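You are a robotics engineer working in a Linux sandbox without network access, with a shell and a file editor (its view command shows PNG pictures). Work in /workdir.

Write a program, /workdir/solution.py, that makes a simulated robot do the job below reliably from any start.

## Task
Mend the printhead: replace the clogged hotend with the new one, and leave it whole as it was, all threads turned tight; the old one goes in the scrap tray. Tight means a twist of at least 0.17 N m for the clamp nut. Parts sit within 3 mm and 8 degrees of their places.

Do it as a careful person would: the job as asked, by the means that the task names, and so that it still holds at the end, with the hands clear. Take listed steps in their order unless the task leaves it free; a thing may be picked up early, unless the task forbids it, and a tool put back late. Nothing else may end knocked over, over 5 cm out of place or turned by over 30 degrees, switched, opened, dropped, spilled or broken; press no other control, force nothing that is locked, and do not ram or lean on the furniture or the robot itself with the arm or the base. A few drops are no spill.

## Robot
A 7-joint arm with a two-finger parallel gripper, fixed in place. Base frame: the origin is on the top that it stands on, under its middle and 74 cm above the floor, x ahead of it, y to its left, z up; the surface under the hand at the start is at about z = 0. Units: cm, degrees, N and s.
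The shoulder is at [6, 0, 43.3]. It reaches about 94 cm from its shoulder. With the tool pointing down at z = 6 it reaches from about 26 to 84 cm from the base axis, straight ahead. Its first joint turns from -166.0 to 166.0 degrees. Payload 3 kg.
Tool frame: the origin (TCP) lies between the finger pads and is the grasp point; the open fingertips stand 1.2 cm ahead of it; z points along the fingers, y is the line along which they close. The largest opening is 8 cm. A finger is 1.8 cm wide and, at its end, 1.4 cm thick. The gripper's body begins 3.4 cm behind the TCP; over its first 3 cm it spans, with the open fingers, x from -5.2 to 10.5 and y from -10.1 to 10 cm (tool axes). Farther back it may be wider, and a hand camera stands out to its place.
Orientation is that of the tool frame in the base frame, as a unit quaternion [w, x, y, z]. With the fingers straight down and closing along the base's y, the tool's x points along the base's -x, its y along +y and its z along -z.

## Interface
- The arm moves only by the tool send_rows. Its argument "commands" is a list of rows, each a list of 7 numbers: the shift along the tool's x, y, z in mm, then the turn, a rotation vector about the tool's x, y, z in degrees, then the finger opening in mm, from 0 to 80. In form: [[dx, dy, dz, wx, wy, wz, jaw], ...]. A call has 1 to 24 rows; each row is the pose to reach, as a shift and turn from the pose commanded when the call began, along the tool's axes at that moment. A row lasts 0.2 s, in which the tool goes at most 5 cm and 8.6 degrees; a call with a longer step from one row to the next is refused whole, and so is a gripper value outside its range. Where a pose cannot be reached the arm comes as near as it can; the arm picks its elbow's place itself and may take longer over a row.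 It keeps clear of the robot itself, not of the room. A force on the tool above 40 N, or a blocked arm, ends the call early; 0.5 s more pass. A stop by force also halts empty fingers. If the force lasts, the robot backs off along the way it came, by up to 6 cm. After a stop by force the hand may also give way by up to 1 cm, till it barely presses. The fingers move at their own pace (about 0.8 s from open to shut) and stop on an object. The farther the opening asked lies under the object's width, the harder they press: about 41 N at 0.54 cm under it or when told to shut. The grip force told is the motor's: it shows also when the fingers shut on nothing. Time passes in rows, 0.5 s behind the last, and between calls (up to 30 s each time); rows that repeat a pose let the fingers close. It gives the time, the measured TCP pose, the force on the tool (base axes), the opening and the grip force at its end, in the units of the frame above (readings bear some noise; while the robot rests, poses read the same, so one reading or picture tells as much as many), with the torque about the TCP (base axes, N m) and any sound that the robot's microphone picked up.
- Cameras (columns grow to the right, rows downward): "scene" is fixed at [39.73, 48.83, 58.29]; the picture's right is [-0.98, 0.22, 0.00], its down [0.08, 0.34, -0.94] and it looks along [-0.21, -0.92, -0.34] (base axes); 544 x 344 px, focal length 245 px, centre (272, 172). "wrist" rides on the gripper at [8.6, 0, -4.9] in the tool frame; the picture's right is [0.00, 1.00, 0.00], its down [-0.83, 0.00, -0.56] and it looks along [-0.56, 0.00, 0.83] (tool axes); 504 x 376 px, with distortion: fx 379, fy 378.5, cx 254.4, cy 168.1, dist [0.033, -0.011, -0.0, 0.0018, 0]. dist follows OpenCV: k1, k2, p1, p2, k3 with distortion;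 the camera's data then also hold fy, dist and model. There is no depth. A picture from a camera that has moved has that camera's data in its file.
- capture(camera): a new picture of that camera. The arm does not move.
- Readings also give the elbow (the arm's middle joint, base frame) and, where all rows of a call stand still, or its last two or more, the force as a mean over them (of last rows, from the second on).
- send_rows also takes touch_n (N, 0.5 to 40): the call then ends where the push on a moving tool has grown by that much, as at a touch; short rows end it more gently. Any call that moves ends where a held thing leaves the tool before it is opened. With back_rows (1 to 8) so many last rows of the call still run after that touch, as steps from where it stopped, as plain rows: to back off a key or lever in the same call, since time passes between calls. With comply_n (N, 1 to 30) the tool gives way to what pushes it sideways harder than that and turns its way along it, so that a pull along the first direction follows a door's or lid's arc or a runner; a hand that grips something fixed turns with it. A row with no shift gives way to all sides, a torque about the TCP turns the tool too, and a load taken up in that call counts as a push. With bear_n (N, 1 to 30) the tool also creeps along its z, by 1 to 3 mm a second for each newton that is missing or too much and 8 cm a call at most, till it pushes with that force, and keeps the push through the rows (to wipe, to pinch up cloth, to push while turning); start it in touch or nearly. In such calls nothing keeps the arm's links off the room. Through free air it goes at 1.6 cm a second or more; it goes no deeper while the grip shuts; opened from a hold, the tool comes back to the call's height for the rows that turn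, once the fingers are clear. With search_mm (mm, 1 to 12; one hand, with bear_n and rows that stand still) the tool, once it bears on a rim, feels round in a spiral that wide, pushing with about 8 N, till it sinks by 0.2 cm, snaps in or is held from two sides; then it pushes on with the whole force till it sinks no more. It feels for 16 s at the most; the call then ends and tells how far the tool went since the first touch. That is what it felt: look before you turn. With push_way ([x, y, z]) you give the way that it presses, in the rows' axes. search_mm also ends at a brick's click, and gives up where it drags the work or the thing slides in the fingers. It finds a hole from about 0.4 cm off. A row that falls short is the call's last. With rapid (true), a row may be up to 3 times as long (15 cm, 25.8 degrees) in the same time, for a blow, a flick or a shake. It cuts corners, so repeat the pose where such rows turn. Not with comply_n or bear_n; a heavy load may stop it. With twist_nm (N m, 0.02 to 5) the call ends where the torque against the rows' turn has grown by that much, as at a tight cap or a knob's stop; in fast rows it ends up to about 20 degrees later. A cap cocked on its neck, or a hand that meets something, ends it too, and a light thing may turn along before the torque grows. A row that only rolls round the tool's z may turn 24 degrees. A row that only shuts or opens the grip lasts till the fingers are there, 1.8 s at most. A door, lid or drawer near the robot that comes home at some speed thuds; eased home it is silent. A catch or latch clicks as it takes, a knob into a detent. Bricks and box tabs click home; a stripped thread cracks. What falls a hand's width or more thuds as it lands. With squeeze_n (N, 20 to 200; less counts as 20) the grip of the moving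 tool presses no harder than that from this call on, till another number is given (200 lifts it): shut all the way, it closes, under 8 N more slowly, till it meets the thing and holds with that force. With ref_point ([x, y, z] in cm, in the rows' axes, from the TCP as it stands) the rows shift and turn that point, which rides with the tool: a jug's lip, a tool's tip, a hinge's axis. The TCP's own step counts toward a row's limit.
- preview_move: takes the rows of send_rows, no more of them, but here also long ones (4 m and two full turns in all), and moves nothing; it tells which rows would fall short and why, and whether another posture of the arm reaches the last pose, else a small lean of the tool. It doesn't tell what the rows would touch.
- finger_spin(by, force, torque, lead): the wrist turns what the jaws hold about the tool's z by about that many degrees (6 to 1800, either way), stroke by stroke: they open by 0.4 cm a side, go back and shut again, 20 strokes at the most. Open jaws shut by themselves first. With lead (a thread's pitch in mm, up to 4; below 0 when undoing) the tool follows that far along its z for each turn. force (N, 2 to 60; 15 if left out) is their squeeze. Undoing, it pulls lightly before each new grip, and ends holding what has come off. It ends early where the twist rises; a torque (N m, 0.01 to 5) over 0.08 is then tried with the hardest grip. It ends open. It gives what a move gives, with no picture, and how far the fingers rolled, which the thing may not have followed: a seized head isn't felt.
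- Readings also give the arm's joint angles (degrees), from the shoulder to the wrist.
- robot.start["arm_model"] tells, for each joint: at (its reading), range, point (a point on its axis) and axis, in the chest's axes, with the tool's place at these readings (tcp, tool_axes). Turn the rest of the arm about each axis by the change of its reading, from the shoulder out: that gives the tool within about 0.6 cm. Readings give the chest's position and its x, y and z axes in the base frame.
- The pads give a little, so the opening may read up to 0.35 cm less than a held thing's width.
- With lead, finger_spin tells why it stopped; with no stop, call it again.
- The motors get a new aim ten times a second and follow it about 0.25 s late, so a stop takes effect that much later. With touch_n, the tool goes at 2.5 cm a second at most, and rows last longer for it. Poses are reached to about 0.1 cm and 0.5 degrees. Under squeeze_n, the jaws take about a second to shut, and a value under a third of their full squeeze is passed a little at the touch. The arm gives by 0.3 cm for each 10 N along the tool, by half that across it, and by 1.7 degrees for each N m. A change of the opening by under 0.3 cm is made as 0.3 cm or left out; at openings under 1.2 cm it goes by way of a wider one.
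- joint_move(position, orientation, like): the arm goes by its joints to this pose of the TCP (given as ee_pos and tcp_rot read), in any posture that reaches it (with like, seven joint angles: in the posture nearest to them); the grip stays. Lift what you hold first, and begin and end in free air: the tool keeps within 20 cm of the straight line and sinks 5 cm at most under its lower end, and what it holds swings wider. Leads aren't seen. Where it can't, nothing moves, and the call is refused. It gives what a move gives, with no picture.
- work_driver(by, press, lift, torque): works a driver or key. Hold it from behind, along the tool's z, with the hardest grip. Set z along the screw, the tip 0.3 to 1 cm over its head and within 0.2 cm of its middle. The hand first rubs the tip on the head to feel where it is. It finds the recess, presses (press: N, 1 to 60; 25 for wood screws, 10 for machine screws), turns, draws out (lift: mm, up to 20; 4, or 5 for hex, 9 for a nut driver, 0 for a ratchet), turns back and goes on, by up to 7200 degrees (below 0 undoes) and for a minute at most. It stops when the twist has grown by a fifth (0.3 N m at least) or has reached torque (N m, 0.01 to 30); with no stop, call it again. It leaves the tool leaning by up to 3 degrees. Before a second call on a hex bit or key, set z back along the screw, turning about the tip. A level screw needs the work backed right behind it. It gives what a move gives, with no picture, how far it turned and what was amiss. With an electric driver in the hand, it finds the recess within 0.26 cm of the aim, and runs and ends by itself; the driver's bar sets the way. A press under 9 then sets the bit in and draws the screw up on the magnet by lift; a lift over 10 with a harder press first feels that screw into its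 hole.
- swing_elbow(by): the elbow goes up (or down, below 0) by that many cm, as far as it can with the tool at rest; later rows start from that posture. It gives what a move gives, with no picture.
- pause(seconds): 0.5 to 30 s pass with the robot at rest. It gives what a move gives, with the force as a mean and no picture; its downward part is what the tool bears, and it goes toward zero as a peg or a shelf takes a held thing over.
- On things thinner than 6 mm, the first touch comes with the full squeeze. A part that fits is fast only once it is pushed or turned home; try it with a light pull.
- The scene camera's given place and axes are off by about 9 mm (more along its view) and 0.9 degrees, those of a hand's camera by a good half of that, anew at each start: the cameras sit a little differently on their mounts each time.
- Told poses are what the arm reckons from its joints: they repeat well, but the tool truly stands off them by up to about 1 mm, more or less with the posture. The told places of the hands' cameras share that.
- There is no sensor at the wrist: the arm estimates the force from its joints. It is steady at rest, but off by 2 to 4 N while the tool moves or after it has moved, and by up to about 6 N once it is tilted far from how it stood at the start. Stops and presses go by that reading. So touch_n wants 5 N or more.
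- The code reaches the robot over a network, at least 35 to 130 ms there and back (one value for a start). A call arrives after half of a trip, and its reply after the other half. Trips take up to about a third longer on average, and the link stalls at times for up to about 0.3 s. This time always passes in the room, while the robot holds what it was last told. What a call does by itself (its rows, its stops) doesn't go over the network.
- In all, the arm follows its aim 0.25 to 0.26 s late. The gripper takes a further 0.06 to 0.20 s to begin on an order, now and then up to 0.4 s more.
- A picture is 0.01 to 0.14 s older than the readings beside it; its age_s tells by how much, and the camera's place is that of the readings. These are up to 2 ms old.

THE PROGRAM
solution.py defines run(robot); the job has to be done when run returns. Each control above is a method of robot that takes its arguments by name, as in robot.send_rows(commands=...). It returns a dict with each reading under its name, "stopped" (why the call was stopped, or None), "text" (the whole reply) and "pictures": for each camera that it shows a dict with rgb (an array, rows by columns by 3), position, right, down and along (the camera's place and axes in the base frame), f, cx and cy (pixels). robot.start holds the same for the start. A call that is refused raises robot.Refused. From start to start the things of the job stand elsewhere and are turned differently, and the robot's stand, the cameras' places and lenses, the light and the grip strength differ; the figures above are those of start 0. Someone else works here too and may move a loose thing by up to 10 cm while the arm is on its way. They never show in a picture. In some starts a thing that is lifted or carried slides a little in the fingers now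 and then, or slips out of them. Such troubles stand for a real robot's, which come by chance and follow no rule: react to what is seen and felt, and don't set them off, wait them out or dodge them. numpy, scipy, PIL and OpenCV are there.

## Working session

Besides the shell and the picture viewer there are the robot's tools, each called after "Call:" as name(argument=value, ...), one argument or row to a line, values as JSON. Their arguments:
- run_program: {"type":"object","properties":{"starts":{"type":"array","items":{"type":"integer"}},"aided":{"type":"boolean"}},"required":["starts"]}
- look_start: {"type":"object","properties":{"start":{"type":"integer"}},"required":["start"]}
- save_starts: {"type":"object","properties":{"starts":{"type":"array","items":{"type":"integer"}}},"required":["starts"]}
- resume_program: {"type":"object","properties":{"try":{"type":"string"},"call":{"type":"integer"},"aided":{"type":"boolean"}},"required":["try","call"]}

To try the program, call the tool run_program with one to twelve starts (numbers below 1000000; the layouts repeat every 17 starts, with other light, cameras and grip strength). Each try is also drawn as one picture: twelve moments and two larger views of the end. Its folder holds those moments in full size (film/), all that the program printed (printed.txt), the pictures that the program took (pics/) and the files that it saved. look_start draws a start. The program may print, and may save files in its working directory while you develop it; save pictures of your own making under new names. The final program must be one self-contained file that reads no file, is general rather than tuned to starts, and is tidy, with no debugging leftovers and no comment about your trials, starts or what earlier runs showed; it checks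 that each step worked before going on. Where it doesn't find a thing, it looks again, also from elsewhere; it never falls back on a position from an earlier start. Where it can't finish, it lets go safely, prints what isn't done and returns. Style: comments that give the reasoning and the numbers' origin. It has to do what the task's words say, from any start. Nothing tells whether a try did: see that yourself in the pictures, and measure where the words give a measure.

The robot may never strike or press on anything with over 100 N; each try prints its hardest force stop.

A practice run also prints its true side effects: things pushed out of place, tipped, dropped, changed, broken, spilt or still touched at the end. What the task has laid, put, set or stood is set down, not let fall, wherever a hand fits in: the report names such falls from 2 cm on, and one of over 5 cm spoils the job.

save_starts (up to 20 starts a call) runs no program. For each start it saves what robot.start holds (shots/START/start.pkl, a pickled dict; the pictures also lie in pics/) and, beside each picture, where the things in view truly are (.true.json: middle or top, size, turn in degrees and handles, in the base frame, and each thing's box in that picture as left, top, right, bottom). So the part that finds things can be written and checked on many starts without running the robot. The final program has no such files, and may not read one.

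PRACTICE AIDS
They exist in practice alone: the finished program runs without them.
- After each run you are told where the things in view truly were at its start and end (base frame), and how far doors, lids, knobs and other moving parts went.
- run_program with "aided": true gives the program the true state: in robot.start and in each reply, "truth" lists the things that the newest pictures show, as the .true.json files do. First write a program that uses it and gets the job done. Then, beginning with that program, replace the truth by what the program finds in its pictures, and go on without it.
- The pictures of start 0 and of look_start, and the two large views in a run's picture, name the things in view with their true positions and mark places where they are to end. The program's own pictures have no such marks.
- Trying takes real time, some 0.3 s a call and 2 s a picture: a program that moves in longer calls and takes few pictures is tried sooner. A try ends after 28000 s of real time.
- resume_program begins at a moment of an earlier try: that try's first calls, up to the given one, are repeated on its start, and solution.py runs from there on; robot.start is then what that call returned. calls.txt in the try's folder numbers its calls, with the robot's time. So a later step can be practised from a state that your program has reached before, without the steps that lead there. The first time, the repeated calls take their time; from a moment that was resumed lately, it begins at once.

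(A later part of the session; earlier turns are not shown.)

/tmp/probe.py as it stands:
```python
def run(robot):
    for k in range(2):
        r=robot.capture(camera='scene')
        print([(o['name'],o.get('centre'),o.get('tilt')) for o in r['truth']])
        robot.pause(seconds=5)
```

```bash
cd /workdir/dev && cat p5_bench.py p6_job.py
```

```text
# ------------------------------------------------------------------- bench


def slab(x0, x1, y0, y1, z):
    x, y = np.meshgrid(*(np.linspace(a, b, int(abs(b - a) / 0.7) + 2) for a, b in ((x0, x1), (y0, y1))))
    return np.c_[x.ravel(), y.ravel(), np.full(x.size, z)]


# In the tool's frame: the undersides of the gripper's body and of the camera's bracket, the backs of both, and the
# wrist behind them. The sizes given for the gripper were refined by touching the bench with a leaning hand.
BODY = np.vstack([slab(-3.3, 3.3, -10.1, 10.1, -3.4), slab(-5.2, 9.4, -5, 5, -4.4), slab(10.4, 10.9, -5, 5, -6.1),
                  slab(-4.5, 4.5, -10.1, 10.1, -6.4)[::3], *(np.c_[ring(7), np.full(28, z)] for z in range(-12, -29, -4))])


def fingertips(opening):
    """Points on the fingers' ends and up their corners."""
    gap = opening / 2
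    return np.vstack([slab(-0.9, 0.9, s * gap, s * (gap + thick), z)
                      for s in BOTH for z, thick in ((1.2, 1.4), (0.2, 1.7), (-1, 2.2), (-2.2, 2.4))])


class Bench:
    """What stands where: the places of the job's things, and a map of how high all else may reach."""

    CELL, HALF = 0.125, 55  # The map's cell and half its width, in cm.
    UNSEEN = 30.0  # The height taken where no picture shows otherwise; the leaflet has 26.5 cm.

    def __init__(self, head):
        self.places = {HEAD: head, **{name: head @ SEATS[name] for name in (COVER, NUT, BAR, OLD)}}
        self.corner = head[:2, 3] - self.HALF
        self.others = np.full((2 * self.HALF,) * 2, self.UNSEEN, np.float32)

    def screens(self, *without):
        return [(SHAPES[name], place) for name, place in self.places.items() if name not in without]

    def carve(self, view):
        """Lowers the map: a line of sight that ends on bare bench or on a known thing runs through free air."""
        free = view.colours["bench"].astype(np.uint8)
        known = np.zeros_like(free)
        for shape, place in self.screens():
            for solid in shape.solids:
                pixels, inside = view.project(carry(place, np.vstack([solid.foot, solid.top])))
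                if inside.any():
                    cv2.fillConvexPoly(known, cv2.convexHull(np.rint(pixels).astype(np.int32)), 1)
        free = cv2.medianBlur(free | cv2.dilate(known, np.ones((13, 13), np.uint8)), 7)
        free = cv2.morphologyEx(free, cv2.MORPH_OPEN, np.ones((15, 15), np.uint8)) > 0  # Drops blue in drawings.
        rows, columns = np.indices(self.others.shape)
        cells = np.dstack([columns + 0.5, rows + 0.5]) + self.corner
        for z in np.arange(0, self.UNSEEN, 1.5):
            pixels, inside = view.project(np.dstack([cells, np.full(rows.shape, z)]))
            self.others[inside & view.read(free, pixels) & (self.others > z)] = z

    def relief(self, *without, margin=0.5):
        """The height of all but these things, spread sideways by the margin."""
        unknown = cv2.resize(self.others, None, fx=1 / self.CELL, fy=1 / self.CELL, interpolation=cv2.INTER_NEAREST)
        solids = [carry(place, np.vstack([solid.foot, solid.top]))
                  for shape, place in self.screens(*without) for solid in shape.solids]
        heights = np.zeros_like(unknown)
        for corners in sorted(solids, key=lambda corners: corners[:, 2].max()):
            outline = cv2.convexHull(((corners[:, :2] - self.corner) / self.CELL).astype(np.int32))
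            cv2.fillConvexPoly(heights, outline, corners[:, 2].max())
        heights = np.maximum(heights, unknown)
        size = 2 * round(margin / self.CELL) + 1
        return cv2.dilate(heights, cv2.getStructuringElement(cv2.MORPH_ELLIPSE, (size, size)))

    def room(self, relief, points):
        """How far the lowest of these points is above the relief."""
        column, row = np.clip((points[:, :2] - self.corner) / self.CELL, 0, len(relief) - 1).astype(int).T
        return np.min(points[:, 2] - relief[row, column])


# --------------------------------------------------------------------- job


# A way to hold a thing: a frame at the spot between the pads (they close along its y), how far behind that spot the
# tool's origin stands, what the fingers then measure, and the opening to come with.
Grip = namedtuple("Grip", "pinch back width jaw")


class Part:
    """How a thing is recognised and handled.

    `grips` has the usual grip first. `yaws` are the turns that look different, `stances` the other ways it can
    rest, and `twins` the turns that keep its outline. From `sure` on, a fit's merit counts. `toil` is the work left
    if it rests on its end (x up or down), on its side (y) or on its top. At `entry` over its seat it can first
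    touch the head; below `home` it is past all that it could perch on.
    """

    def __init__(self, grips, yaws, sure, stances=(), twins=(), toil=(np.inf,) * 3, entry=0.0, home=0.3):
        self.grips, self.yaws, self.sure, self.toil, self.entry, self.home = grips, yaws, sure, toil, entry, home
        self.stances, self.twins = [np.eye(4), *stances], [np.eye(4), *twins]
        self.hold, self.jaw = grips[0].pinch @ upright(z=-grips[0].back), grips[0].jaw


def turns_about(height, turns):
    return [pose((0, 0, height), turn) @ upright(z=-height) for turn in turns]


def hotend(jaw, sure):
    return Part([Grip(upright(0, y, 1.1, -90) @ DOWN, 0.8, 2.08, jaw) for y in (0.4, 1.3, -1.96)], range(0, 360, 10), sure,
                twins=turns_about(1.1, [(0, 90, 0), (0, 180, 0), (0, -90, 0)]), entry=2.0)


# The fingertips reach 1.2 cm past the tool's origin; each usual grip leaves them 3 mm or more over what lies beneath.
# Hotends are held by the fins, with the nozzle toward the camera; the bar a little off its middle, clear of the stud.
# The further grips are for things that have fallen. To be turned over, the cover is held by a corner, where its
# walls are whole and the hand can swing round it, and the bar by its ends.
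HALF_TURNS = 180 * np.eye(3)
PARTS = {
    COVER: Part([Grip(upright(0, 0, 3.9) @ DOWN, 0, 5.55, 7.4),
                 *(Grip(upright(s * 3.4, 0, z), 0.3, 5.55, 7.4) for s in BOTH for z in (1.2, 3.7)),
                 *(Grip(pose((s * 3.7, t * 1.8, 2.445), (90, 0, 0)), 0.3, 4.85, 7.0) for s in BOTH for t in BOTH)],
                range(0, 180, 10), 0.55, [pose((0, 2.445, 2.76), (90, 0, 0)), pose((-2.445, 0, 4.58), (0, 90, 0))],
                turns_about(2.445, HALF_TURNS), (10, 16, 16), entry=0.9),
    NUT: Part([Grip(upright(0, 0, 0.89) @ DOWN, 0.66, 2.42, 4.0)],
              [0], 0.5, [upright(yaw=yaw) @ pose((-0.89, 0, 1.224), (0, 90, 0)) for yaw in range(0, 180, 15)],
              turns_about(0.89, HALF_TURNS[:1]), (10, np.inf, 16), entry=1.1, home=0.9),
    BAR: Part([Grip(upright(-0.5, 0, 0.7) @ DOWN, 0.8, 1.25, 3.0), Grip(upright(0, 0, 0.5, 90), 0.3, 6.7, 8.0),
               *(Grip(upright(s * 2.6, 0, 0.7), 0.8, 1.5, 3.0) for s in BOTH)],
              range(0, 180, 10), 0.45, [pose((0, 0.5, 0.762), (90, 0, 0))], turns_about(0.5, HALF_TURNS),
              (np.inf, 16, 0), entry=2.1),
    OLD: hotend(3.6, 0.33),
    NEW: hotend(3.8, 0.36),
    TRAY: Part([Grip(DOWN, 0, 0, 0)], range(0, 180, 10), 0.5, twins=[upright(yaw=180)]),
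}
ASKEW = np.array([1, 1, 1, 15, 15, 15.0])  # The doubt about a thing that may lie anyhow.


def lying(place):
    """The doubt about a thing that can only slide and turn on what it rests on, in its own axes."""
    up = np.abs(place[2, :3]).round()
    return np.r_[1 - up, 10 * up]


def foot(name, place):
    return carry(place, SHAPES[name].corners)[:, 2].min()


def standing(place):
    """Whether a thing is known to stand upright on the bench."""
    return np.allclose(place[2], (0, 0, 1, 0))


def middle_of(name, place):
    corners = SHAPES[name].corners
    return carry(place, (corners.min(0) + corners.max(0)) / 2)


def lookout(point, heading, height):
    """The tool pose at this height that shows the point just above the picture's middle, clear of the fingers."""
    back = 0.5 * (height + 4.9 - point[2]) - 8.6  # The camera rides 8.6 cm out and 4.9 cm up, and looks inward.
    spot = (carry(upright(*point[:2], 0, heading), (back, 0, 0)) - SHOULDER) * (1, 1, 0)
    spot = SHOULDER + unit(spot) * np.clip(norm(spot), 34, 72)  # Any nearer, and the elbow can't fold enough.
    roll = wrist_roll(upright(*spot, heading) @ DOWN)
    return upright(*spot[:2], height, heading + roll - np.clip(roll, -150, 150)) @ DOWN


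class Eyes:
    """Finds the things with the wrist camera, and moves the hand clear of them."""

    HIGH = 38  # From here on up the whole hand passes over the leaflet.

    def __init__(self, robot):
        self.robot, self.arm = robot, Arm(robot)
        self.mount = Mount(inv(self.arm.pose) @ camera_pose(robot.start["pictures"]["wrist"]), np.ones(6))
        self.bench = None
        self.held, self.in_hand = None, None

    @property
    def places(self):
        return self.bench.places

    def picture(self):
        picture = self.robot.capture(camera="wrist")["pictures"]["wrist"]
        if self.held:
            self.places[self.held] = self.arm.pose @ self.in_hand
        return View(picture, self.arm.pose, self.mount, self.arm.opening)

    def look_at(self, point, heading, height):
        """A picture of a point from this height, or from as high and as near as the room and the arm allow."""
        goal = lookout(point, heading, height)
        goal = raised(goal, max(1.5 - self.bench.room(self.bench.relief(self.held, margin=1.5), carry(goal, self.bulk())), 0))
        with suppress(OutOfReach):
            if self.arm.twist > 70 and not self.held:  # 60 cm out the upper arm leans forward, and then stays untwisted.
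                out = carry(upright(*SHOULDER[:2], 0, azimuth(goal[:3, 3])), (60, 0, 0))
                self.travel(upright(*out[:2], self.HIGH + 5, split(goal)[0]) @ DOWN)  # The joints' way may sag by 5 cm.
                self.arm.swing(self.arm.pose)
        with suppress(OutOfReach):
            self.travel(goal)
        return self.picture()

    def find_head(self):
        """The scene camera gives a hint; the wrist camera looks there, and then along the whole bench."""
        scene = self.robot.start["pictures"]["scene"]
        view = View(scene, camera_pose(scene), Mount(np.eye(4)))
        guesses = search(view, SHUT_HEAD, np.zeros(3), 88, range(0, 360, 15))
        _, hint = best_fit([view], SHUT_HEAD, guesses, [2, 2, 0, 0, 0, 10], reaches=(3, 2, 1.5))
        spots = [] if hint is None else [hint[:3, 3]]
        spots += [carry(upright(yaw=turn), (58, 0, 0)) for turn in range(-100, 101, 25)]
        self.arm.jaw = 8.0
        self.arm.shift(UP * (self.HIGH - self.arm.pose[2, 3]))
        for spot in spots:
            self.arm.swing(lookout(spot, azimuth(spot) + 180, self.HIGH))
            view = self.picture()
            guesses = search(view, SHUT_HEAD, spot, 40, range(0, 360, 10))
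            merit, head = best_fit([view], SHUT_HEAD, guesses, [2, 2, 1.5, 1, 1, 10])
            if merit > 0.5:  # The leaflet's drawings of the head reach 0.35.
                return upright(*head[:2, 3], 0, yaw_of(head))
        raise Trouble("the printhead is nowhere to be seen")

    def survey(self):
        """Finds the head, the camera's true place on the hand, the loose things and the free bench."""
        head, views = self.find_head(), []
        # Turning the hand swings the mount's error round with it, which sets it apart from the head's place.
        for spot, turn, height in (((8, -6), -90, self.HIGH), ((0, 1), -90, 20), ((0, 1), 0, 14), ((0, 1), 90, 20),
                                   ((0, -8), 90, self.HIGH), ((-10, -6), 0, self.HIGH)):
            self.arm.go(self.arm.way_to(lookout(carry(head, (*spot, 3)), yaw_of(head) + turn, height), 12))
            views.append(self.picture())
        self.bench = Bench(self.calibrate(views, head))
        for name in (NEW, TRAY):
            if not self.find(name, views, head[:3, 3], 45):
                self.look_around(name, head[:3, 3])
        for view in views:
            self.bench.carve(view)

    def calibrate(self, views, head):
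        """Corrects the camera's mount, which is off by up to 1.5 cm, and returns the head's place."""
        rows, seen, good = [], [], []
        for view in views:
            guesses = search(view, SHUT_HEAD, head[:3, 3], 5, [yaw_of(head)]) + [head]
            merit, place = best_fit([view], SHUT_HEAD, guesses, [2, 2, 2, 2, 2, 3], reaches=(20, 12, 8, 5, 3, 2))
            if merit > 0.5:  # Each view shows the head off its true place by the mount's shift.
                rows.append(np.c_[np.eye(3)[:, :2], -view.camera[:3, :3]])
                seen.append(place[:3, 3])
                good.append(view)
        if len(good) < 4:
            raise Trouble("too few pictures show the printhead clearly")
        x, y, *shift = np.linalg.lstsq(np.vstack(rows), np.concatenate(seen), rcond=None)[0]
        self.mount.frame = self.mount.frame @ pose(shift)
        return fit(good, SHUT_HEAD, upright(x, y, 0, yaw_of(head)), [1, 1, 0, 0, 0, 3],
                   reaches=(14, 10, 7, 5, 3, 2, 1.5, 1.5), calibrate=True)

    def find(self, name, views, middle, radius):
        """Searches the pictures for a thing that stands on the bench. All views that have the place in sight get a say."""
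        shape, part, screens = SHAPES[name], PARTS[name], self.bench.screens(name)
        best, where = part.sure, None
        for view in views:
            guesses = search(view, shape, middle * (1, 1, 0), radius, part.yaws, screens)
            merit, place = best_fit([view], shape, guesses, lying(np.eye(4)), screens)
            if merit < part.sure:
                continue
            others = [other for other in views if other is not view
                      and other.shows(carry(place, shape.corners), screens).mean() > 0.9]
            merit = np.mean([merit] + [best_fit([other], shape, [place], lying(place) / 5, screens)[0] for other in others])
            if merit > best:
                best, where = merit, place
        if where is not None:
            self.enter(name, where)
        return where is not None

    def enter(self, name, place, views=()):
        """Notes a thing's place, as the likeliest of its twins.

        The details in the views count most, some 40 points for the cover's vents. Then a low thing must rest on
        the bench, and should be turned much as it was. Only the cover and the nut have a true top and bottom.
        """
        was, screens = self.places.get(name, place), self.bench.screens(name)

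        def likely(twin):
            low = foot(name, twin)
            return (evidence(views, SHAPES[name], twin, screens) - 60 * abs(low) * (low < 0.5)
                    + 4 * np.sum(was[:3, :3] * twin[:3, :3]) + 20 * twin[2, 2] * (name not in (COVER, NUT)))

        place = max((place @ twin for twin in PARTS[name].twins), key=likely)
        if name == NUT:  # It is round: its x is taken to lie along the head's, or to point up if it is on its rim.
            toward = place[:3, :3].T @ (UP if abs(place[2, 2]) < 0.9 else self.places[HEAD][:3, 0])
            place = place @ upright(yaw=np.degrees(np.arctan2(toward[1], toward[0])))
        if foot(name, place) < 0.2 and slant(place) < 6:
            place = upright(*place[:2, 3], 0, yaw_of(place))
        self.places[name] = place

    def sweep(self, middle):
        """Pictures from high up, with the spots that they aim at: over the middle, then of the bench ever farther off."""
        spots = [carry(upright(*SHOULDER[:2], 0, turn), (out, 0, 0))
                 for turn in azimuth(self.places[HEAD][:3, 3]) + np.arange(-75, 76, 25) for out in (38, 66) if abs(turn) < 150]
        for turn, spot in [(0, middle), (90, middle), *product([0], ranked((norm(spot - middle), spot) for spot in spots))]:
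            yield self.look_at(spot * (1, 1, 0), azimuth(spot) + 180 + turn, self.HIGH - 5), spot * (1, 1, 0)

    def look_around(self, name, middle):
        for view, spot in self.sweep(middle):
            if self.find(name, [view], spot, 35):
                self.bench.carve(view)
                return
        raise Trouble(f"the {name} is nowhere to be seen")

    def inspect(self, name, spot, radius):
        """Looks near a spot for a part at any height and slant. One picture leaves its distance open; three settle it."""
        shape, part, screens = SHAPES[name], PARTS[name], self.bench.screens(name)
        head = self.places[HEAD]
        self.arm.jaw = 8.0  # Wide open, the fingers hide least.
        views = [self.look_at(spot, yaw_of(head) + turn, spot[2] + 11 + 0.7 * radius) for turn in (-80, 0, 80)]
        guesses = [self.places[name], head @ SEATS[name]]
        on_head = norm((spot - head[:3, 3])[:2]) < radius + 12
        for view, z in product(views, np.arange(0, 6 if on_head else 1, 1.1)):
            guesses += search(view, shape, np.r_[spot[:2], z], radius, part.yaws, screens, part.stances)[:3]
        merit, place = best_fit(views, shape, guesses, ASKEW, screens)
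        if merit < 0.65 * part.sure:  # One view in three may be blocked.
            return False
        self.enter(name, place, views)
        self.enter(name, fit(views, shape, self.places[name], ASKEW / 3, screens, (3, 2, 1.5)), views)
        for view in views:
            self.bench.carve(view)
        return True

    def check_on(self, name):
        """Finds exactly how a part lies: where it is thought to be, else in ever wider rounds."""
        if not self.inspect(name, middle_of(name, self.places[name]), 3):
            self.find_fallen(name)

    def find_fallen(self, name):
        """Looks for a part closely below where it was last, then over the whole bench, for it may have rolled."""
        shape, part, screens = SHAPES[name], PARTS[name], self.bench.screens(name)
        last = np.r_[self.places[name][:2, 3], 2]
        if self.inspect(name, last, 16) and self.inspect(name, middle_of(name, self.places[name]), 2):
            return
        for view, spot in self.sweep(last):
            guesses = search(view, shape, spot, 35, part.yaws, screens, part.stances)
            merit, place = best_fit([view], shape, guesses, ASKEW / 3, screens)
            if merit > 0.8 * part.sure and self.inspect(name, middle_of(name, place), 3):
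                return
        raise Trouble(f"the {name} is nowhere to be seen")

    def still_there(self, name, view, within):
        """Whether a thing on the bench lies that near to where it was thought to; its place is brought up to date."""
        was = self.places[name]
        merit, place = best_fit([view], SHAPES[name], [was], lying(was) / 2, self.bench.screens(name))
        if merit < 0.75 * PARTS[name].sure:  # Where a thing is expected, less will do than in a search.
            return False
        self.enter(name, place)
        return norm((self.places[name] - was)[:3, 3]) < within

    def locate(self, name):
        """Looks from above at a thing that stands on the bench, until it is seen to stay in one place."""
        for _ in range(6):
            place = self.places[name]
            if not standing(place):
                return
            spot = middle_of(name, place)
            view = self.look_at(spot, split(place @ PARTS[name].hold)[0], spot[2] + 13)
            if self.still_there(name, view, 0.6):
                return
            if self.find(name, [view], spot, 15):
                continue
            if name == TRAY:
                self.look_around(name, spot)
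            else:
                self.find_fallen(name)
                return
        raise Trouble(f"the {name} can't be made out for sure")

    def see_head(self, view):
        """Refits the head. The tool's own error changes with the arm's posture, so this is done at each seat."""
        screens = self.bench.screens(HEAD)
        head = fit([view], SHAPES[HEAD], self.places[HEAD], [0.2, 0.2, 0, 0, 0, 0.5], screens, (5, 3, 2, 1.5))
        if agreement(view, SHAPES[HEAD], head, screens)[0] < 0.35:
            raise Trouble("the printhead doesn't look as it should")
        for name, seat in SEATS.items():
            if name in self.places and np.allclose(self.places[name], self.places[HEAD] @ seat):
                self.places[name] = head @ seat
        self.places[HEAD] = head

    def bulk(self):
        """Points on the hand and its load, in the tool's frame."""
        points = [BODY, fingertips(self.arm.jaw), fingertips(self.arm.opening)]
        if self.held:
            points += [carry(self.in_hand, SHAPES[self.held].corners), carry(self.in_hand, SHAPES[self.held].skin)]
        return np.vstack(points)

    def travel(self, goal):
        """Goes up, across and down to a pose, no higher than hand and load need to clear what is below."""
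        arm, points = self.arm, self.bulk()
        turn = abs(wrist_roll(goal) - wrist_roll(arm.pose)) + 2 * norm(split(goal)[1] - split(arm.pose)[1])
        across = norm((goal - arm.pose)[:2, 3]) + turn / 8
        if across < 0.8:
            arm.go([goal], step=1.5)
            return
        relief = self.bench.relief(self.held, margin=1.0)
        way = [arm.pose, *arm.way_to(goal, int(across) + 1)]
        needs = np.array([tool[2, 3] + 0.7 - self.bench.room(relief, carry(tool, points)) for tool in way])
        # The way is smoothed to slopes of 1 in 1, and stays level for 2 cm on both sides of a high spot.
        apart = np.abs(np.subtract.outer(np.arange(len(way)), np.arange(len(way))))
        heights = np.minimum((needs - np.maximum(apart - 2, 0)).max(1), self.HIGH)
        way = [raised(tool, max(height - tool[2, 3], 0)) for tool, height in zip(way, heights)]
        arm.go(way[:-1:2] + [way[-1], goal], step=2.5)
```

```bash
cd /workdir/dev && cat p7_job.py
```

```text
def squared(name, tool, place, pinch):
    """How a thing sits in the shut fingers: the pads centre it and square it up; its shift along them and pitch stay."""
    off = inv(tool) @ place @ pinch
    if name == NUT:  # It is round, so the line that the pads close along is taken as its y.
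        pinch = PARTS[NUT].grips[0].pinch
    return pose(off[:3, 3] * (1, 0, 1), (0, np.degrees(np.arctan2(off[0, 2], off[2, 2])), 0)) @ inv(pinch)


def landing(name, in_hand):
    """The best way to leave a thing on flat bench from this hold, as (cost, its pose over the spot).

    Upright is best. An overturned cover or nut gets there in two quarter turns, by way of standing on its end.
    The hand's body limits the lean, so the thing may be let go up to 0.8 cm high and 15 degrees short.
    """
    best = np.inf, None
    hand = np.vstack([BODY, fingertips(8)])
    for lean in range(-50, 71, 2):
        tool = DOWN @ pose(turn=(0, lean, 0))
        place = tool @ in_hand
        axis = np.abs(place[2, :3]).argmax()
        short = np.degrees(np.arccos(min(abs(place[2, axis]), 1)))
        if short > 15:
            continue
        gap = max(foot(name, place) + 0.15 - carry(tool, hand)[:, 2].min(), 0)
        cost = (0 if place[2, 2] > 0.9 else PARTS[name].toil[axis]) + short / 5 + 3 * gap + abs(lean) / 40
        if gap < 0.8 and cost < best[0]:
            best = cost, pose(np.r_[-middle_of(name, place)[:2], gap - foot(name, place)]) @ place
    return best


class Hands(Eyes):
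    """Picks the parts up and puts them down."""

    def __init__(self, robot):
        super().__init__(robot)
        self.grip, self.first_hold = None, None  # The grip in use, and `in_hand` as seen right after it shut.

    def hand_room(self, relief, tool):
        return self.bench.room(relief, carry(tool, BODY))

    def grasps(self, name):
        """Ways to take a thing from where it lies, as (tool pose, grip), the best first.

        The usual grip from straight above is best. Where the hand has no room for that, it is turned, leant,
        opened less or set higher. The pads close along a level line, or along the thing's own if that slopes.
        """
        part, place = PARTS[name], self.places[name]
        near, wide, found = self.bench.relief(name, margin=0.25), self.bench.relief(name), []
        for grip, turn in product(part.grips, range(-180, 180, 15 if name == NUT else 180)):
            pinch = grip.pinch @ upright(yaw=turn)
            line = place @ pinch
            slope = np.degrees(np.arcsin(np.clip(line[2, 1], -1, 1)))
            level = upright(*line[:3, 3], np.degrees(np.arctan2(line[0, 1], -line[1, 1]))) @ DOWN
            rolls = [roll for roll in {0, -round(slope)} if abs(roll) < 40 and abs(roll + slope) < 35]
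            for roll, lean in product(rolls, range(-48, 55, 6)):
                leant = level @ pose(turn=(roll, 0, 0)) @ pose(turn=(0, lean, 0))
                for jaw, shift in product((grip.jaw, grip.width + 0.7), (0, -0.4, 0.4)):
                    start = leant @ upright(shift, 0, -grip.back)
                    rise = max(0.1 - self.bench.room(near, carry(start, fingertips(jaw))), 0.15 - self.hand_room(wide, start), 0)
                    tool = raised(start, rise)
                    aside, _, ahead = carry(inv(tool), line[:3, 3])
                    if abs(aside) < 0.6 and ahead < 1.0:  # The pads still cover the spot.
                        break
                else:
                    continue
                if not reachable(tool) or carry(inv(tool) @ place, SHAPES[name].corners)[:, 2].min() < -3.1:
                    continue
                in_hand = squared(name, tool, place, pinch)
                cost = (norm(turn_of(in_hand @ part.hold)) / 180 + abs(lean) / 25 + abs(roll) / 12 + abs(roll + slope) / 7
                        + 2 * (grip is not part.grips[0]) + 2 * (jaw < grip.jaw) + 4 * (rise + abs(shift))
                        + landing(name, in_hand)[0])
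                if name == NUT:
                    cost += abs(turn) / 180
                if cost < np.inf:
                    found.append((cost, (tool, grip._replace(pinch=pinch, jaw=jaw))))
        return ranked(found)

    def close_on(self, name, grip):
        """Grips a thing; true if it is held."""
        if not self.arm.grip(grip.width):
            return False
        self.held, self.grip = name, grip
        self.in_hand = squared(name, self.arm.pose, self.places[name], grip.pinch)
        self.first_hold = self.in_hand if slant(self.places[name]) < 3 else None  # What lay askew may have been turned.
        if self.well_held():
            self.see_held(self.picture())
            self.first_hold = self.in_hand
        return True

    def see_held(self, view):
        """Measures where along the pads the thing sits. To this camera a slide toward the tips looks the same."""
        name, tool = self.held, self.arm.pose
        shape, screens = SHAPES[name], self.bench.screens(name)
        doubt = np.r_[np.abs(self.in_hand[:3, :3].T).round() @ (0.2, 0.02, 0), 0, 0, 0]
        shifts = np.array([0, -0.25, 0.25, -0.5, 0.5, -0.8, 0.8])
        places = [fit([view], shape, tool @ upright(x) @ self.in_hand, doubt, screens, (8, 5, 3, 2, 1.5)) for x in shifts]
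        merits = [agreement(view, shape, place, screens)[0] for place in places]
        self.places[name] = places[np.argmax(merits - 0.08 * (shifts != 0))]  # A slide has to be plain to count.
        self.in_hand = inv(tool) @ self.places[name]

    def well_held(self):
        """Whether the thing is in the usual hold and hasn't slid. At rest its measured place varies by 0.3 mm."""
        off = self.in_hand @ PARTS[self.held].hold
        return (self.first_hold is not None and norm((self.in_hand - self.first_hold)[:3, 3]) < 0.1
                and norm(off[:3, 3]) < 0.45 and norm(turn_of(off)) < 3)

    def let_go(self):
        """Opens the fingers by just enough, and draws them back along their own line."""
        name, self.held = self.held, None
        self.places[name] = self.arm.pose @ self.in_hand
        self.arm.release(self.grip.jaw)
        self.arm.go([self.arm.pose @ upright(z=-4)], step=1.0)

    def lift_out(self):
        """Lifts the held part straight up, till it is off whatever it may sit on or in."""
        name = self.held
        low = foot(name, self.arm.pose @ self.in_hand)
        by = max(SEATS[name][2, 3] + PARTS[name].entry + 0.7 - low, 0.8) if low > 2 else 1.5
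        if not self.arm.shift(UP * by, step=0.25):
            raise Trouble(f"the {name} is stuck")

    def pick_up(self, name):
        """Takes hold of a loose thing. It may be moved while the hand comes, so it is watched to the last."""
        arm, failed, alarms = self.arm, [], 0
        cover_near = name != COVER and standing(self.places[COVER])
        for _ in range(10):
            self.locate(name)
            fresh = (choice for choice in self.grasps(name)
                     if all(np.abs(choice[0] - other).max() > 0.4 for other in failed) and arm.can_reach(choice[0]))
            tool, grip = next(fresh, (None, None))
            if tool is None and cover_near and norm((self.places[COVER] - self.places[name])[:2, 3]) < 16:
                self.stow(COVER)  # It is tall enough to keep the hand off.
                cover_near = False
                continue
            if tool is None:
                break
            grasp, arm.jaw = inv(self.places[name]) @ tool, grip.jaw
            self.travel(raised(tool, 3))
            if standing(self.places[name]) and alarms < 3 and not self.still_there(name, self.picture(), 0.3):
                alarms += 1  # If this goes on, the thing is merely hidden from so near.
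                continue
            tool = self.places[name] @ grasp
            arm.go([raised(tool, 2.5)])
            if arm.feel(tool, step=0.4 if standing(self.places[name]) else 0.2) < 0.4 and self.close_on(name, grip):
                return
            failed.append(tool)
            arm.release(grip.jaw)
            arm.go([raised(tool, 5)], step=1.0)
            self.check_on(name)
        raise Trouble(f"the {name} can't be picked up")

    def parking(self, name, rest):
        """The nearest place on bare bench where the held thing can be left so, and taken up again.

        Things keep 9 cm apart, for the fingers. The cover is tall enough to meet the hand's body, and a leaning
        hand is wide, so these want 20 cm. The arm leans the hand best to its left and right, at middling reach;
        so a thing that is yet to be turned over is laid with the line of its next grip toward the shoulder.
        """
        head, shape, arm = self.places[HEAD], SHAPES[name], self.arm
        ground, relief = self.bench.relief(name, margin=2.5), self.bench.relief(name, margin=1.5)
        line = min(((rest @ grip.pinch)[:3, 1] for grip in PARTS[name].grips), key=lambda line: abs(line[2]) > 0.5)
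        overturned, choices = slant(rest) > 20, []
        wide = name == COVER or overturned or slant(rest @ inv(self.in_hand) @ DOWN) > 10
        for x, y in product(range(-28, 29, 2), range(-32, 11, 2)):
            spot = head @ upright(x, y)
            out = (spot[:3, 3] - SHOULDER) * (1, 1, 0)
            cost = norm((x, y)) / 2 + norm((spot - arm.pose)[:2, 3]) / 2 + overturned * max(abs(norm(out) - 52) - 5, 0)
            for other, place in self.places.items():
                if other != name and place[2, 3] < 6 * (other == COVER) + 1.5:
                    cost += 3 * max((20 if wide or other == COVER else 9) - norm((spot - place)[:2, 3]), 0)
            for turn in range(0, 360, 30):
                turned = spot @ upright(yaw=turn)
                swing = abs(wrist_roll(turned @ DOWN) - arm.roll) / 15
                across = abs(np.cross(turned[:3, :3] @ line, unit(out))[2])
                choices.append((cost + (swing / 5 + 30 * across if overturned else swing), turned @ rest))
        for place in ranked(choices):
            tools = [place @ inv(self.in_hand)] + [place @ PARTS[name].hold] * (not overturned)
            if (all(reachable(tool, spare=4) for tool in tools)
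                    and self.bench.room(ground, carry(place, shape.corners) * (1, 1, 0)) >= 0
                    and all(self.hand_room(relief, tool) > 0.1 for tool in tools)
                    and all(arm.can_reach(tool) for tool in tools)):
                return place
        raise Trouble(f"there is no free spot for the {name}")

    def set_down(self, place, beyond=1.0):
        """Lowers the held thing to this place, or up to `beyond` lower, until it is felt to stand, and lets go.

        It may have slid or swung down in the fingers, so the last 1.5 cm are made by feel, and 3 cm if the hold is odd.
        """
        tool = place @ inv(self.in_hand)
        self.travel(raised(tool, 1.5 if self.well_held() else 3))
        self.arm.feel(raised(tool, -beyond))
        self.let_go()

    def park(self):
        """Leaves the held thing on the bench; true if it stands there upright."""
        name = self.held
        _, rest = landing(name, self.in_hand)
        if rest is None:
            raise Trouble(f"the {name} can't be set down from this hold")
        place = self.parking(name, rest)
        if slant(rest) < 3 and foot(name, rest) < 0.05:
            self.set_down(place)
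            self.places[name] = upright(*place[:2, 3], 0, yaw_of(place))
            self.locate(name)
        else:
            self.set_down(place, beyond=0.1)
            self.check_on(name)
        return standing(self.places[name])

    def stow(self, name):
        """Moves a loose thing to a free spot."""
        try:
            self.pick_up(name)
            self.lift_out()
            self.park()
        except Slipped:
            self.recover()

    def recover(self):
        """After a slip: sets down whatever the fingers still pinch, and finds where the part has come to lie."""
        arm, name = self.arm, self.held
        self.places[name], self.held = arm.pose @ self.in_hand, None
        arm.set_jaw(0.0)
        if arm.opening > 0.3:
            arm.feel(raised(arm.pose, 1.5 - arm.pose[2, 3]))
            arm.release(self.grip.jaw)
        arm.shift(UP * 8, step=1.0)
        self.find_fallen(name)


class Job(Hands):
    """The steps of the repair. Each one is checked, and begun again from what is seen if it didn't work."""

    TRIES = 8

    def seat(self, name):
        return self.places[HEAD] @ SEATS[name]

    def off_seat(self, name):
        """How far a part is from its seat: sideways, upward and in degrees."""
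        off = inv(self.seat(name)) @ self.places[name]
        return norm(off[:2, 3]), off[2, 3], slant(off) if name == NUT else norm(turn_of(off))

    def seated(self, name):
        """Looks whether a part sits in its seat: it must show there, and no better anywhere close by."""
        tool = self.seat(name) @ PARTS[name].hold
        view = self.look_at(tool[:3, 3] - UP, split(tool)[0], 14)
        self.see_head(view)
        shape, seat, screens = SHAPES[name], self.seat(name), self.bench.screens(name)
        merit, _ = best_fit([view], shape, [seat], [0.05, 0.05, 0, 0, 0, 0.5], screens, (3, 2, 1.5))
        other, _ = best_fit([view], shape, [raised(seat, z) for z in (0, 0.5, 1)], [0.3, 0.3, 1, 8, 8, 3], screens)
        if merit < PARTS[name].sure or merit < 0.82 * other:  # More freedom alone gains a fit up to a tenth.
            self.check_on(name)
            aside, above, turned = self.off_seat(name)
            if aside > 0.2 or above > 0.25 or turned > 4:
                return False
        self.places[name] = self.seat(name)
        return True

    def in_tray(self):
        inside = carry(inv(self.places[TRAY]) @ self.places[OLD], SHAPES[OLD].corners)
        return np.abs(inside[:, :2]).max() < 6.1 and inside[:, 2].mean() < 2.2  # Lying flat, its axis is 1.5 cm up.

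    def grip_in_head(self, name):
        """Grips a part that is in or just over its seat; true if it is held."""
        arm, part = self.arm, PARTS[name]
        arm.jaw = part.jaw
        tool = upright(*(self.places[name] @ part.hold)[:3, 3], split(self.seat(name) @ part.hold)[0]) @ DOWN
        self.travel(raised(tool, 3))
        arm.go([raised(tool, 2.5)])
        if arm.feel(tool, step=0.4) < 0.4 and self.close_on(name, part.grips[0]):
            return True
        arm.release(part.jaw)
        arm.go([raised(tool, 5)], step=1.0)
        self.check_on(name)
        return False

    def unscrew(self):
        """Turns the nut till it has come off; its thread has a pitch of 1 mm and is six turns long."""
        self.held = None
        for _ in range(6):
            self.arm.spin(by=-1800, force=30, lead=-1.0)
            if "come off" in self.arm.stopped:
                break
        else:
            raise Trouble("the clamp nut doesn't come off")
        tool = self.arm.pose
        self.places[NUT] = upright(*tool[:2, 3], SEATS[NUT][2, 3] + PARTS[NUT].entry, split(tool)[0])
        if not self.close_on(NUT, PARTS[NUT].grips[0]):
            raise Trouble("the clamp nut is not in the fingers")

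    def take(self, name):
        """Gets a part into the fingers, out of the head or from wherever else it lies."""
        aside, _, turned = self.off_seat(name)
        if aside > 0.3 or turned > 6 or not self.grip_in_head(name):
            self.pick_up(name)
        if name == NUT and self.off_seat(NUT)[0] < 0.3:
            self.unscrew()
        self.lift_out()

    def scrap(self):
        """Lays the held hotend in the middle of the tray, leaning the hand as far as the reach calls for."""
        for _ in range(3):
            relief, middle = self.bench.relief(OLD), self.places[TRAY][:3, 3]
            found = []
            for turn in range(0, 360, 45):
                for lean in range(0, 33, 4):
                    # The nozzle points the camera's way and rises with it. The tray has 1.9 cm to spare at each end.
                    place = (upright(*middle, azimuth(middle)) @ upright(-min(lean / 8, 1.5), 0, 0, turn + 90)
                             @ pose(turn=(-lean, 0, 0)) @ upright(z=-1.1))
                    place = raised(place, 0.4 - carry(place, SHAPES[OLD].corners)[:, 2].min())
                    tool = place @ inv(self.in_hand)
                    if reachable(tool) and self.hand_room(relief, tool) > 0.3:
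                        found.append((lean + abs(wrist_roll(tool) - self.arm.roll) / 60, place))
            place = next((place for place in ranked(found)
                          if self.arm.can_reach(raised(place, -0.3) @ inv(self.in_hand))), None)
            if place is None:
                raise Trouble("the scrap tray is out of reach")
            self.travel(raised(place, 4) @ inv(self.in_hand))
            if self.still_there(TRAY, self.picture(), 0.8):
                break
            self.locate(TRAY)
            if norm(self.places[TRAY][:3, 3] - middle) < 0.8:
                break
        self.set_down(place)
        self.check_on(OLD)

    def remove(self, name):
        """Takes a part off the head: the clogged hotend to the tray, any other to the bench."""
        self.seated(name)
        for _ in range(self.TRIES):
            try:
                self.take(name)
                if name == OLD:
                    self.scrap()
                elif self.park():
                    return
            except Slipped:
                self.recover()
            if name == OLD and self.in_tray():
                return
        raise Trouble(f"the {name} doesn't stay where it is put")

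    def line_up(self, name, height):
        """Brings the held part over its seat, going by pictures that show both. Returns the tool's pose at the seat."""
        goal = self.seat(name) @ inv(self.in_hand)
        for _ in range(3):
            self.travel(raised(goal, height))
            view = self.picture()
            self.see_head(view)
            self.see_held(view)
            goal = self.seat(name) @ inv(self.in_hand)
            if norm((goal - self.arm.pose)[:2, 3]) < 0.1:
                break
        return goal

    def insert(self, name):
        """Lowers the held part into its seat; true if it went in. The seats leave about 0.6 mm of play."""
        arm, part = self.arm, PARTS[name]
        # The cover has to pass over the clamp, 4.3 cm high, before it comes to its guides.
        for height in [5] * (name == COVER) + [part.entry + 0.5]:
            if not self.well_held():
                return False
            goal = self.line_up(name, height)
        if not self.well_held():
            return False
        arm.go([raised(goal, part.entry + 0.5)])
        arm.heard = ""
        arm.feel(raised(goal, -0.5), step=0.1)
        for _ in range(2):
            if arm.pose[2, 3] - goal[2, 3] > part.home:
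                arm.feel_round()
        return arm.pose[2, 3] - goal[2, 3] < part.home

    def tighten(self):
        """Runs the nut down its thread and pulls it tight; true if that was felt and seen.

        The wrist reads a twist only roughly, so it is asked for half as much again as the 0.17 N m needed.
        A last short turn makes sure: at 0.3 N m or so the pads slide on the knurl, which spares the thread.
        """
        arm, turned = self.arm, 0
        hold = self.seat(NUT) @ PARTS[NUT].hold
        self.held, self.places[NUT] = None, self.seat(NUT)
        for _ in range(5):
            turned += arm.spin(by=1800, force=30, lead=1.0, torque=0.25)
            if arm.stopped:
                break
            arm.shift(hold[:3, 3] + UP * max(0.65 - turned / 3600, 0.05) - arm.pose[:3, 3])  # The strokes drift.
        tight = "twist" in arm.stopped
        arm.release(PARTS[NUT].jaw)
        arm.shift(UP * 3, step=1.0)
        if not (self.seated(NUT) and tight and self.grip_in_head(NUT)):
            return False
        arm.follow([arm.pose @ upright(yaw=15)])
        self.let_go()
        if "crack" in arm.heard:
            raise Trouble("the clamp's thread cracked")
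        return True

    def snap(self):
        """Presses the cover till its clips are heard to take; they need up to 25 N. Each step adds some 2.5 N."""
        arm = self.arm
        for _ in range(16):
            if "snap" in arm.heard or arm.push > 32:
                break
            arm.shift(-UP * 0.12)
        for _ in range(16):
            if arm.push < 6:
                break
            arm.shift(UP * 0.12)
        self.let_go()
        return self.seated(COVER) and "snap" in arm.heard

    def install(self, name):
        """Puts a part into the head and makes it fast. If it doesn't go in, it is set down and gripped anew.

        A fall or a miss may have unseated the part beneath, so that is looked at before each further try.
        """
        beneath = {BAR: NEW, NUT: BAR}.get(name)
        for attempt in range(self.TRIES):
            try:
                if attempt and beneath and standing(self.places[name]) and not self.seated(beneath):
                    self.install(beneath)
                self.take(name)
                if not self.insert(name):
                    self.lift_out()
                    self.park()
                elif name == NUT:
                    if self.tighten():
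                        return
                elif name == COVER:
                    if self.snap():
                        return
                else:
                    self.let_go()
                    if self.seated(name):
                        return
            except Slipped:
                self.recover()
        raise Trouble(f"the {name} doesn't go home")

    def stand_clear(self):
        """Sets down what is still held, on the bench or else where it is, and lifts the open hand away."""
        arm = self.arm
        try:
            if self.held:
                self.lift_out()
                self.park()
        except (Trouble, self.robot.Refused):
            arm.width = None
            arm.feel(raised(arm.pose, 1.5 - arm.pose[2, 3]), step=0.3)
        arm.release(max(arm.jaw, min(arm.opening + 1.5, 8)))
        arm.shift(UP * max(25 - arm.pose[2, 3], 0), step=2.0)


def run(robot):
    job = Job(robot)
    steps = [("find the things", job.survey),
             *((f"take out the {name}", partial(job.remove, name)) for name in (COVER, NUT, BAR, OLD)),
             *((f"put in the {name}", partial(job.install, name)) for name in (NEW, BAR, NUT, COVER))]
    try:
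        while steps:
            steps[0][1]()
            steps.pop(0)
        print("The new hotend is in, the clamp is tight, the cover is on and the old hotend lies in the tray.")
    except (Trouble, robot.Refused) as trouble:
        print(f"Stopped, because {trouble}. Not done: {'; '.join(what for what, _ in steps)}.")
    job.stand_clear()
```

```bash
cd /workdir/dev && cat dbg.py slip.py why.py v.py sim.py probe.py; ls /workdir /workdir/tries 2>/dev/null | head -60
```

```text
# ======================= development aids (not part of the final program)
import pickle, functools, traceback
np.set_printoptions(precision=2, suppress=True, linewidth=200)
SHOTS = []; TAG = ['']; LAST = {}
HALF_ = {COVER: 2.9, NUT: .7, BAR: .5, NEW: 1.1, OLD: 1.1}
def say(*a): print(*[np.round(x, 2) if isinstance(x, (float, np.floating)) else x for x in a])
def pz(T): return np.r_[T[:3, 3] * 10, turn_of(T)].round(1)
_picture = Eyes.picture
def picture(self):
    cap = self.robot.capture; got = {}
    class R:
        def __getattr__(s, k): return getattr(rob, k)
        def capture(s, **k): got['r'] = cap(**k); return got['r']
    rob = self.robot; self.robot = R()
    try: v = _picture(self)
    finally: self.robot = rob
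    p = dict(got['r']['pictures']['wrist']); p.update(name='/'.join(TAG[1:]), truth=got['r'].get('truth'), tool=self.arm.pose, opening=self.arm.opening, mount=self.mount.frame,
        places=dict(self.places) if self.bench else None, held=self.held, in_hand=self.in_hand, call=LAST.get('n'), joints=LAST['joints'])
    p['rgb'] = cv2.imencode('.png', p['rgb'])[1]
    SHOTS.append(p); return v
Eyes.picture = picture
def traced(cls, name, after=None):
    f = getattr(cls, name)
    @functools.wraps(f)
    def g(self, *a, **k):
        TAG.append(name + ''.join(':' + x.split()[-1][:3] + x[0] for x in a if isinstance(x, str)))
        try:
            r = f(self, *a, **k)
            if after: after(self, r, *a)
            return r
        finally: TAG.pop()
    setattr(cls, name, g)
MER = []
_best = best_fit
def best_fit(*a, **k):
    r = _best(*a, **k); MER.append(round(float(r[0]), 2)); return r
def mer(n): return MER[-n:]
def rel(self, n): return pz(inv(SEATS[n]) @ inv(self.places[HEAD]) @ self.places[n])
def loc(self, n): T = inv(self.places[HEAD]) @ self.places[n]; return np.r_[T[:3, 3], yaw_of(T)].round(1)
def truth(s, n):
    for p in SHOTS[-1:-4:-1]:
        for o in p['truth'] or []:
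            if o['name'] == n and 'centre' in o:
                e = norm(middle_of(n, s.places[n]) - o['centre']); t = slant(s.places[n])
                ok = e < 0.3 and (n in (OLD, NEW) or abs(t - o['tilt']) < 8 or (n == BAR and abs(180 - t - o['tilt']) < 8))
                return 'ok' if ok else f"TRUE {carry(inv(s.places[HEAD]), o['centre']).round(1)} tilt {o['tilt']} vs {t:.0f}"
    return ''
def idx(): return f'#{len(SHOTS) - 1} c{LAST.get("n")}'
traced(Eyes, 'survey', lambda s, r: (say('survey', s.places[HEAD][:2, 3], yaw_of(s.places[HEAD]), 'new', loc(s, NEW), 'tray', loc(s, TRAY)), pickle.dump(s.bench.others, open('others.pkl', 'wb'))))
traced(Eyes, 'still_there', lambda s, r, n, *a: (r and MER[-1] > PARTS[n].sure) or say(' there', idx(), n, r, mer(1), loc(s, n)))
traced(Eyes, 'find', lambda s, r, n, *a: TAG[1] == 'survey' or say(' FIND', idx(), n, r, mer(3), loc(s, n) if r else ''))
traced(Eyes, 'inspect', lambda s, r, n, *a: (r and ('scrap' in TAG or a[1] > 10) and 'TRUE' not in truth(s, n)) or say(' INSPECT', idx(), n, r, a[1], MER[-1], (inv(s.places[HEAD]) @ np.r_[middle_of(n, s.places[n]), 1])[:3].round(1), s.places[n][2, :3].round(1), truth(s, n)))
traced(Hands, 'close_on', lambda s, r, n, g: (r and s.well_held()) or say(' GRIP', idx(), n, r, s.arm.opening, 'lean', split(s.arm.pose)[1].round(0), g.pinch[:3, 3], g.jaw))
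traced(Hands, 'see_held', lambda s, r, *a: s.well_held() or 'unscrew' in TAG or say(' HELD', idx(), s.held, 'hand', pz(s.in_hand @ PARTS[s.held].hold), 'first', s.first_hold is not None and pz(s.first_hold @ PARTS[s.held].hold)))
traced(Job, 'seated', lambda s, r, n: (r and MER[-2] > PARTS[n].sure + 0.03 and MER[-2] > .87 * MER[-1]) or say(' seated', idx(), n, r, mer(2)))
traced(Arm, 'feel', lambda s, r, *a: (TAG[-2][:6] == 'insert' and r > 1.25 and say(' insert', TAG[-2][7:], f'c{LAST.get("n")}', r - .5)) or (TAG[-2][:4] in ('park', 'scra') and abs(r - 1.03) > .15 and say(' DOWN', TAG[1], idx(), r - 1)))
traced(Arm, 'spin', lambda s, r: s.stopped and 'come off' not in s.stopped and 'rose to the torque' not in s.stopped and say(' spin', f'c{LAST.get("n")}', r, s.pose[2, 3], s.stopped[:60].replace('the twist at the wrist rose to the torque asked for','ok')))
traced(Job, 'insert', lambda s, r, n: (r and not LAST.pop('round', 0)) or say(' IN' if r else ' NOT IN', idx(), n, pz(inv(s.seat(n)) @ s.arm.pose @ s.in_hand)))
traced(Arm, 'feel_round', lambda s, r: LAST.update(round=1))
for n in ('remove', 'install', 'unscrew', 'scrap', 'line_up', 'park', 'pick_up', 'locate', 'tighten', 'snap', 'recover'):
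    traced(Job, n)
class Counted:
    def __init__(s, r): s._r = r; LAST['n'] = 0
    def __getattr__(s, k):
        f = getattr(s._r, k)
        if not callable(f) or isinstance(f, type): return f
        def g(**kw):
            LAST['n'] += 1; o = f(**kw)
            if k == 'preview_move':
                LAST['pv'] = LAST.get('pv', 0) + 1 if 'fall short' in o['text'] else 0
                if LAST['pv'] in (1, 10, 100): say('  PREVIEW', LAST['pv'], TAG[-1], o['text'][o['text'].find('('):][:70])
                return o
            if 'out of reach' in o['text']: say('  REACH', '/'.join(TAG[1:]), o['ee_pos'], o['joint angles'], [l for l in o['text'].split('\n') if 'out of reach' in l])
            LAST['reply'] = o; LAST['joints'] = o.get('joint angles') or LAST.get('joints')
            if o.get('heard') and o['heard'] not in ('pop', 'snap'): say('  HEARD', f'c{LAST["n"]}', o['heard'], o.get('contact_force')[2])
            if o.get('stopped') and 'as was asked' not in o['stopped'] and 'it sank' not in o['stopped'] and k == 'send_rows': say('  STOP', '/'.join(TAG[1:]), f'c{LAST["n"]}', o['ee_pos'], o['contact_force'], o['stopped'][:60])
            return o
        return g
_run = run
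def run(robot):
    try: _run(Counted(robot))
    except Exception: print(traceback.format_exc()[-900:])
    finally: say('twist', np.abs([p['joints'] for p in SHOTS]).max(0)[[2, 4]]); pickle.dump(SHOTS, open('shots.pkl', 'wb'))

# ======================= practice only: opens the jaws in mid-carry, to try the recovery
import zlib
FORCE = {}
_run2 = run
class Dropper:
    def __init__(s, r):
        s._r = r; s.rng = np.random.default_rng(zlib.crc32(np.round(r.start['pictures']['scene']['position'], 2).tobytes()) + SALT)
        s.plan = [PLANS[k] for k in s.rng.choice(len(PLANS), COUNT, replace=False)]; say('plan', s.plan)
    def __getattr__(s, k):
        f = getattr(s._r, k)
        if k != 'send_rows': return f
        def g(**kw):
            rows = kw['commands']; job = JOB[0]
            if len(TAG) > 1 and TAG[1] in s.plan and job.held and TAG[-1] == 'go' and len(rows) > 4 and np.hypot(*rows[-1][:2]) > 40:
                s.plan.remove(TAG[1]); n = int(s.rng.integers(1, len(rows) - 1))
                rows = [list(r) for r in rows[:n + 1]]
                for r in rows[n - 1:]: r[6] = min(80, 10 * job.grip.width + 25)
                o = f(commands=rows)
                T = inv(job.places[HEAD]) @ pose(o['ee_pos'])
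                say('SLIP', TAG[1], 'at', T[:3, 3].round(1), o.get('heard') or '')
                s._r.pause(seconds=0.6)
                return f(commands=[[0, 0, 0, 0, 0, 0, 0]])
            return f(**kw)
        return g
JOB = []
_init = Job.__init__
def init(self, robot): _init(self, robot); JOB.append(self)
Job.__init__ = init
traced(Arm, 'go')
def run(robot): _run2(Dropper(robot))
SALT, COUNT = 0, 2
PLANS = ['remove:covf', 'remove:nutc', 'remove:barc', 'remove:hotc', 'install:hotn', 'install:barc', 'install:nutc', 'install:covf']
from sim import *
def why(r,i,n,top=4,use=-1):
    j,S=jobat(r,i); j.held=None
    if use is not None and i==-1: pass
    H=j.places[HEAD]; t=time.time(); G=j.grasps(n)
    print(r,n,len(G),round(time.time()-t,1),'s','at',(inv(H)@j.places[n])[:3,3],'yaw',round(yaw_of(inv(H)@j.places[n])),'up',j.places[n][2,:3],'r',round(norm((j.places[n][:3,3]-SHOULDER)[:2])))
    for tool,grip in G[:top]:
        ih=squared(n,tool,j.places[n],grip.pinch); c,rest=landing(n,ih)
        print('  ',(inv(H)@tool)[:3,3],round(wrap(split(tool)[0]-yaw_of(H))),split(tool)[1].round(0),'roll',round(wrist_roll(tool)),grip.pinch[:3,3],round(grip.jaw,1),round(c,1),rest[2,:3])
    return j,S
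"""v.py run idx,list [cols] [scale] [raw]: pictures of a dev run with the believed places drawn in"""
import pickle,glob,time,sys
for f in sorted(glob.glob('/workdir/dev/p[1-7]_*.py')): exec(open(f).read())
from mont import mont
np.set_printoptions(precision=2,suppress=True,linewidth=200)
def loadrun(r):
    S=pickle.load(open(f'/workdir/runs/{r}/shots.pkl','rb'))
    for p in S: p['rgb']=cv2.imdecode(p['rgb'],1)
    return S
def viewof(S,i): return View(S[i],S[i]['tool'],Mount(S[-1]['mount']),S[i]['opening'])
def overlay(p,v,items,sc=1.5):
    im=cv2.resize(p['rgb'],None,fx=sc,fy=sc,interpolation=cv2.INTER_CUBIC)
    for k,(sh,T) in enumerate(items):
        i=v.edges_of(sh,T,items[:k]+items[k+1:])
        for u in v.project(carry(T,sh.points[i]))[0]: cv2.circle(im,tuple(np.round(((u+.5)*sc-.5)*4).astype(int)),2,(0,255,0),-1,cv2.LINE_AA,2)
    return im
def pz(T): return np.r_[T[:3, 3] * 10, turn_of(T)].round(1)
if __name__=='__main__':
    ims=[]; sc=float(sys.argv[3]) if len(sys.argv)>3 else 1
    for spec in sys.argv[1].split('+'):
        r,idx=spec.split(':'); S=loadrun(r)
        for i in map(int,idx.split(',')):
            p=S[i]; items=[] if len(sys.argv)>4 or not p['places'] else [(SHAPES[n],T) for n,T in p['places'].items()]
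            im=overlay(p,viewof(S,i),items,sc); cv2.putText(im,f"{r[-2:]} #{i} {p['name']}",(4,14),0,0.45,(255,255,0),1); ims.append(im)
    mont(ims,'/workdir/pics/m.png',int(sys.argv[2]) if len(sys.argv)>2 else 3)
from v import *
class FakeArm(Arm):
    def __init__(s,T,opening): s.pose=T; s.opening=opening; s.jaw=0; s.roll=wrist_roll(T); s.width=None; s.ways=[]; s.stopped=''; s.heard=''
    def follow(s,way,step=3,**k): s.ways.append(way); s.pose=way[-1]; s.roll=wrist_roll(s.pose); return True
def jobat(r,i):
    S=loadrun(r); p=S[i]; j=Job.__new__(Job); j.arm=FakeArm(p['tool'],p['opening']); j.mount=Mount(p['mount'])
    j.bench=Bench(p['places'][HEAD]); j.bench.places=dict(p['places']); j.bench.corner=S[7]['places'][HEAD][:2,3]-55
    j.bench.others=pickle.load(open(f'/workdir/runs/{r}/others.pkl','rb')); j.held,j.in_hand=p['held'],p['in_hand']; j.first_hold=j.in_hand
    return j,S
def show(way):
    for T in way: h,t=split(T); print(T[:3,3],round(wrap(h)),t.round(0),round(wrist_roll(T)))
def run(robot):
    a=Arm(robot); a.set_jaw(0)
    def nut():
        return [(o['centre'],o['tilt']) for o in robot.capture(camera='wrist')['truth'] if o['name']=='clamp nut']
    T=upright(41.2,-30.0,4.8,90)@DOWN
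    if abs(wrist_roll(T))>120: T=upright(41.2,-30.0,4.8,-90)@DOWN
    a.go(a.way_to(raised(T,8),8)); print(nut())
    a.go([raised(T,1.5)]); print(a.feel(raised(T,-0.5),0.1),a.push)
    way=[pose((-0.15*k,0,0))@a.pose for k in range(1,9)]
    r=robot.send_rows(commands=a.rows(a.pose,way),bear_n=6); a.note(r); print(r['ee_pos'],r['contact_force'],r['stopped'])
    a.shift(UP*9); print(nut())
/workdir:
dev
pics
runs
shots
solution.py
start0
```

```bash
cd /workdir/runs && ls | tail -30; ls 027_start100 027_start100/film; cat 027_start100/printed.txt; tail -15 027_start100/calls.txt
```

```text
020_start52
021_start100
021_start101
021_start102
021_start103
021_start104
021_start105
021_start106
021_start107
021_start108
021_start109
021_start110
021_start111
022_start110
023_start102
024_start102
025_start102
026_start100
026_start101
026_start102
026_start103
026_start104
026_start105
026_start106
026_start107
026_start108
026_start109
026_start110
026_start111
027_start100
027_start100:
calls.txt
film
film.png
pics
printed.txt
solution.py

027_start100/film:
00_0s.png
01_13s.png
02_26s.png
03_61s.png
04_73s.png
05_87s.png
06_98s.png
07_111s.png
08_251s.png
09_282s.png
10_346s.png
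11_367s.png
[([41.2, -30.0, 2.9], 180)]
0.5700000000000003 1.8
[40.09, -30.04, 4.86] [0.7, 1.5, 7.2] None
[]
60 310.5 s capture
61 315.2 s send_rows
62 315.3 s capture
63 346.4 s send_rows
64 348.2 s send_rows
65 348.3 s capture
66 351.8 s send_rows
67 353.4 s send_rows
68 357.4 s send_rows
69 357.5 s capture
70 358.9 s send_rows
71 363.0 s send_rows
72 365.2 s send_rows
73 366.6 s send_rows
74 366.7 s capture
```

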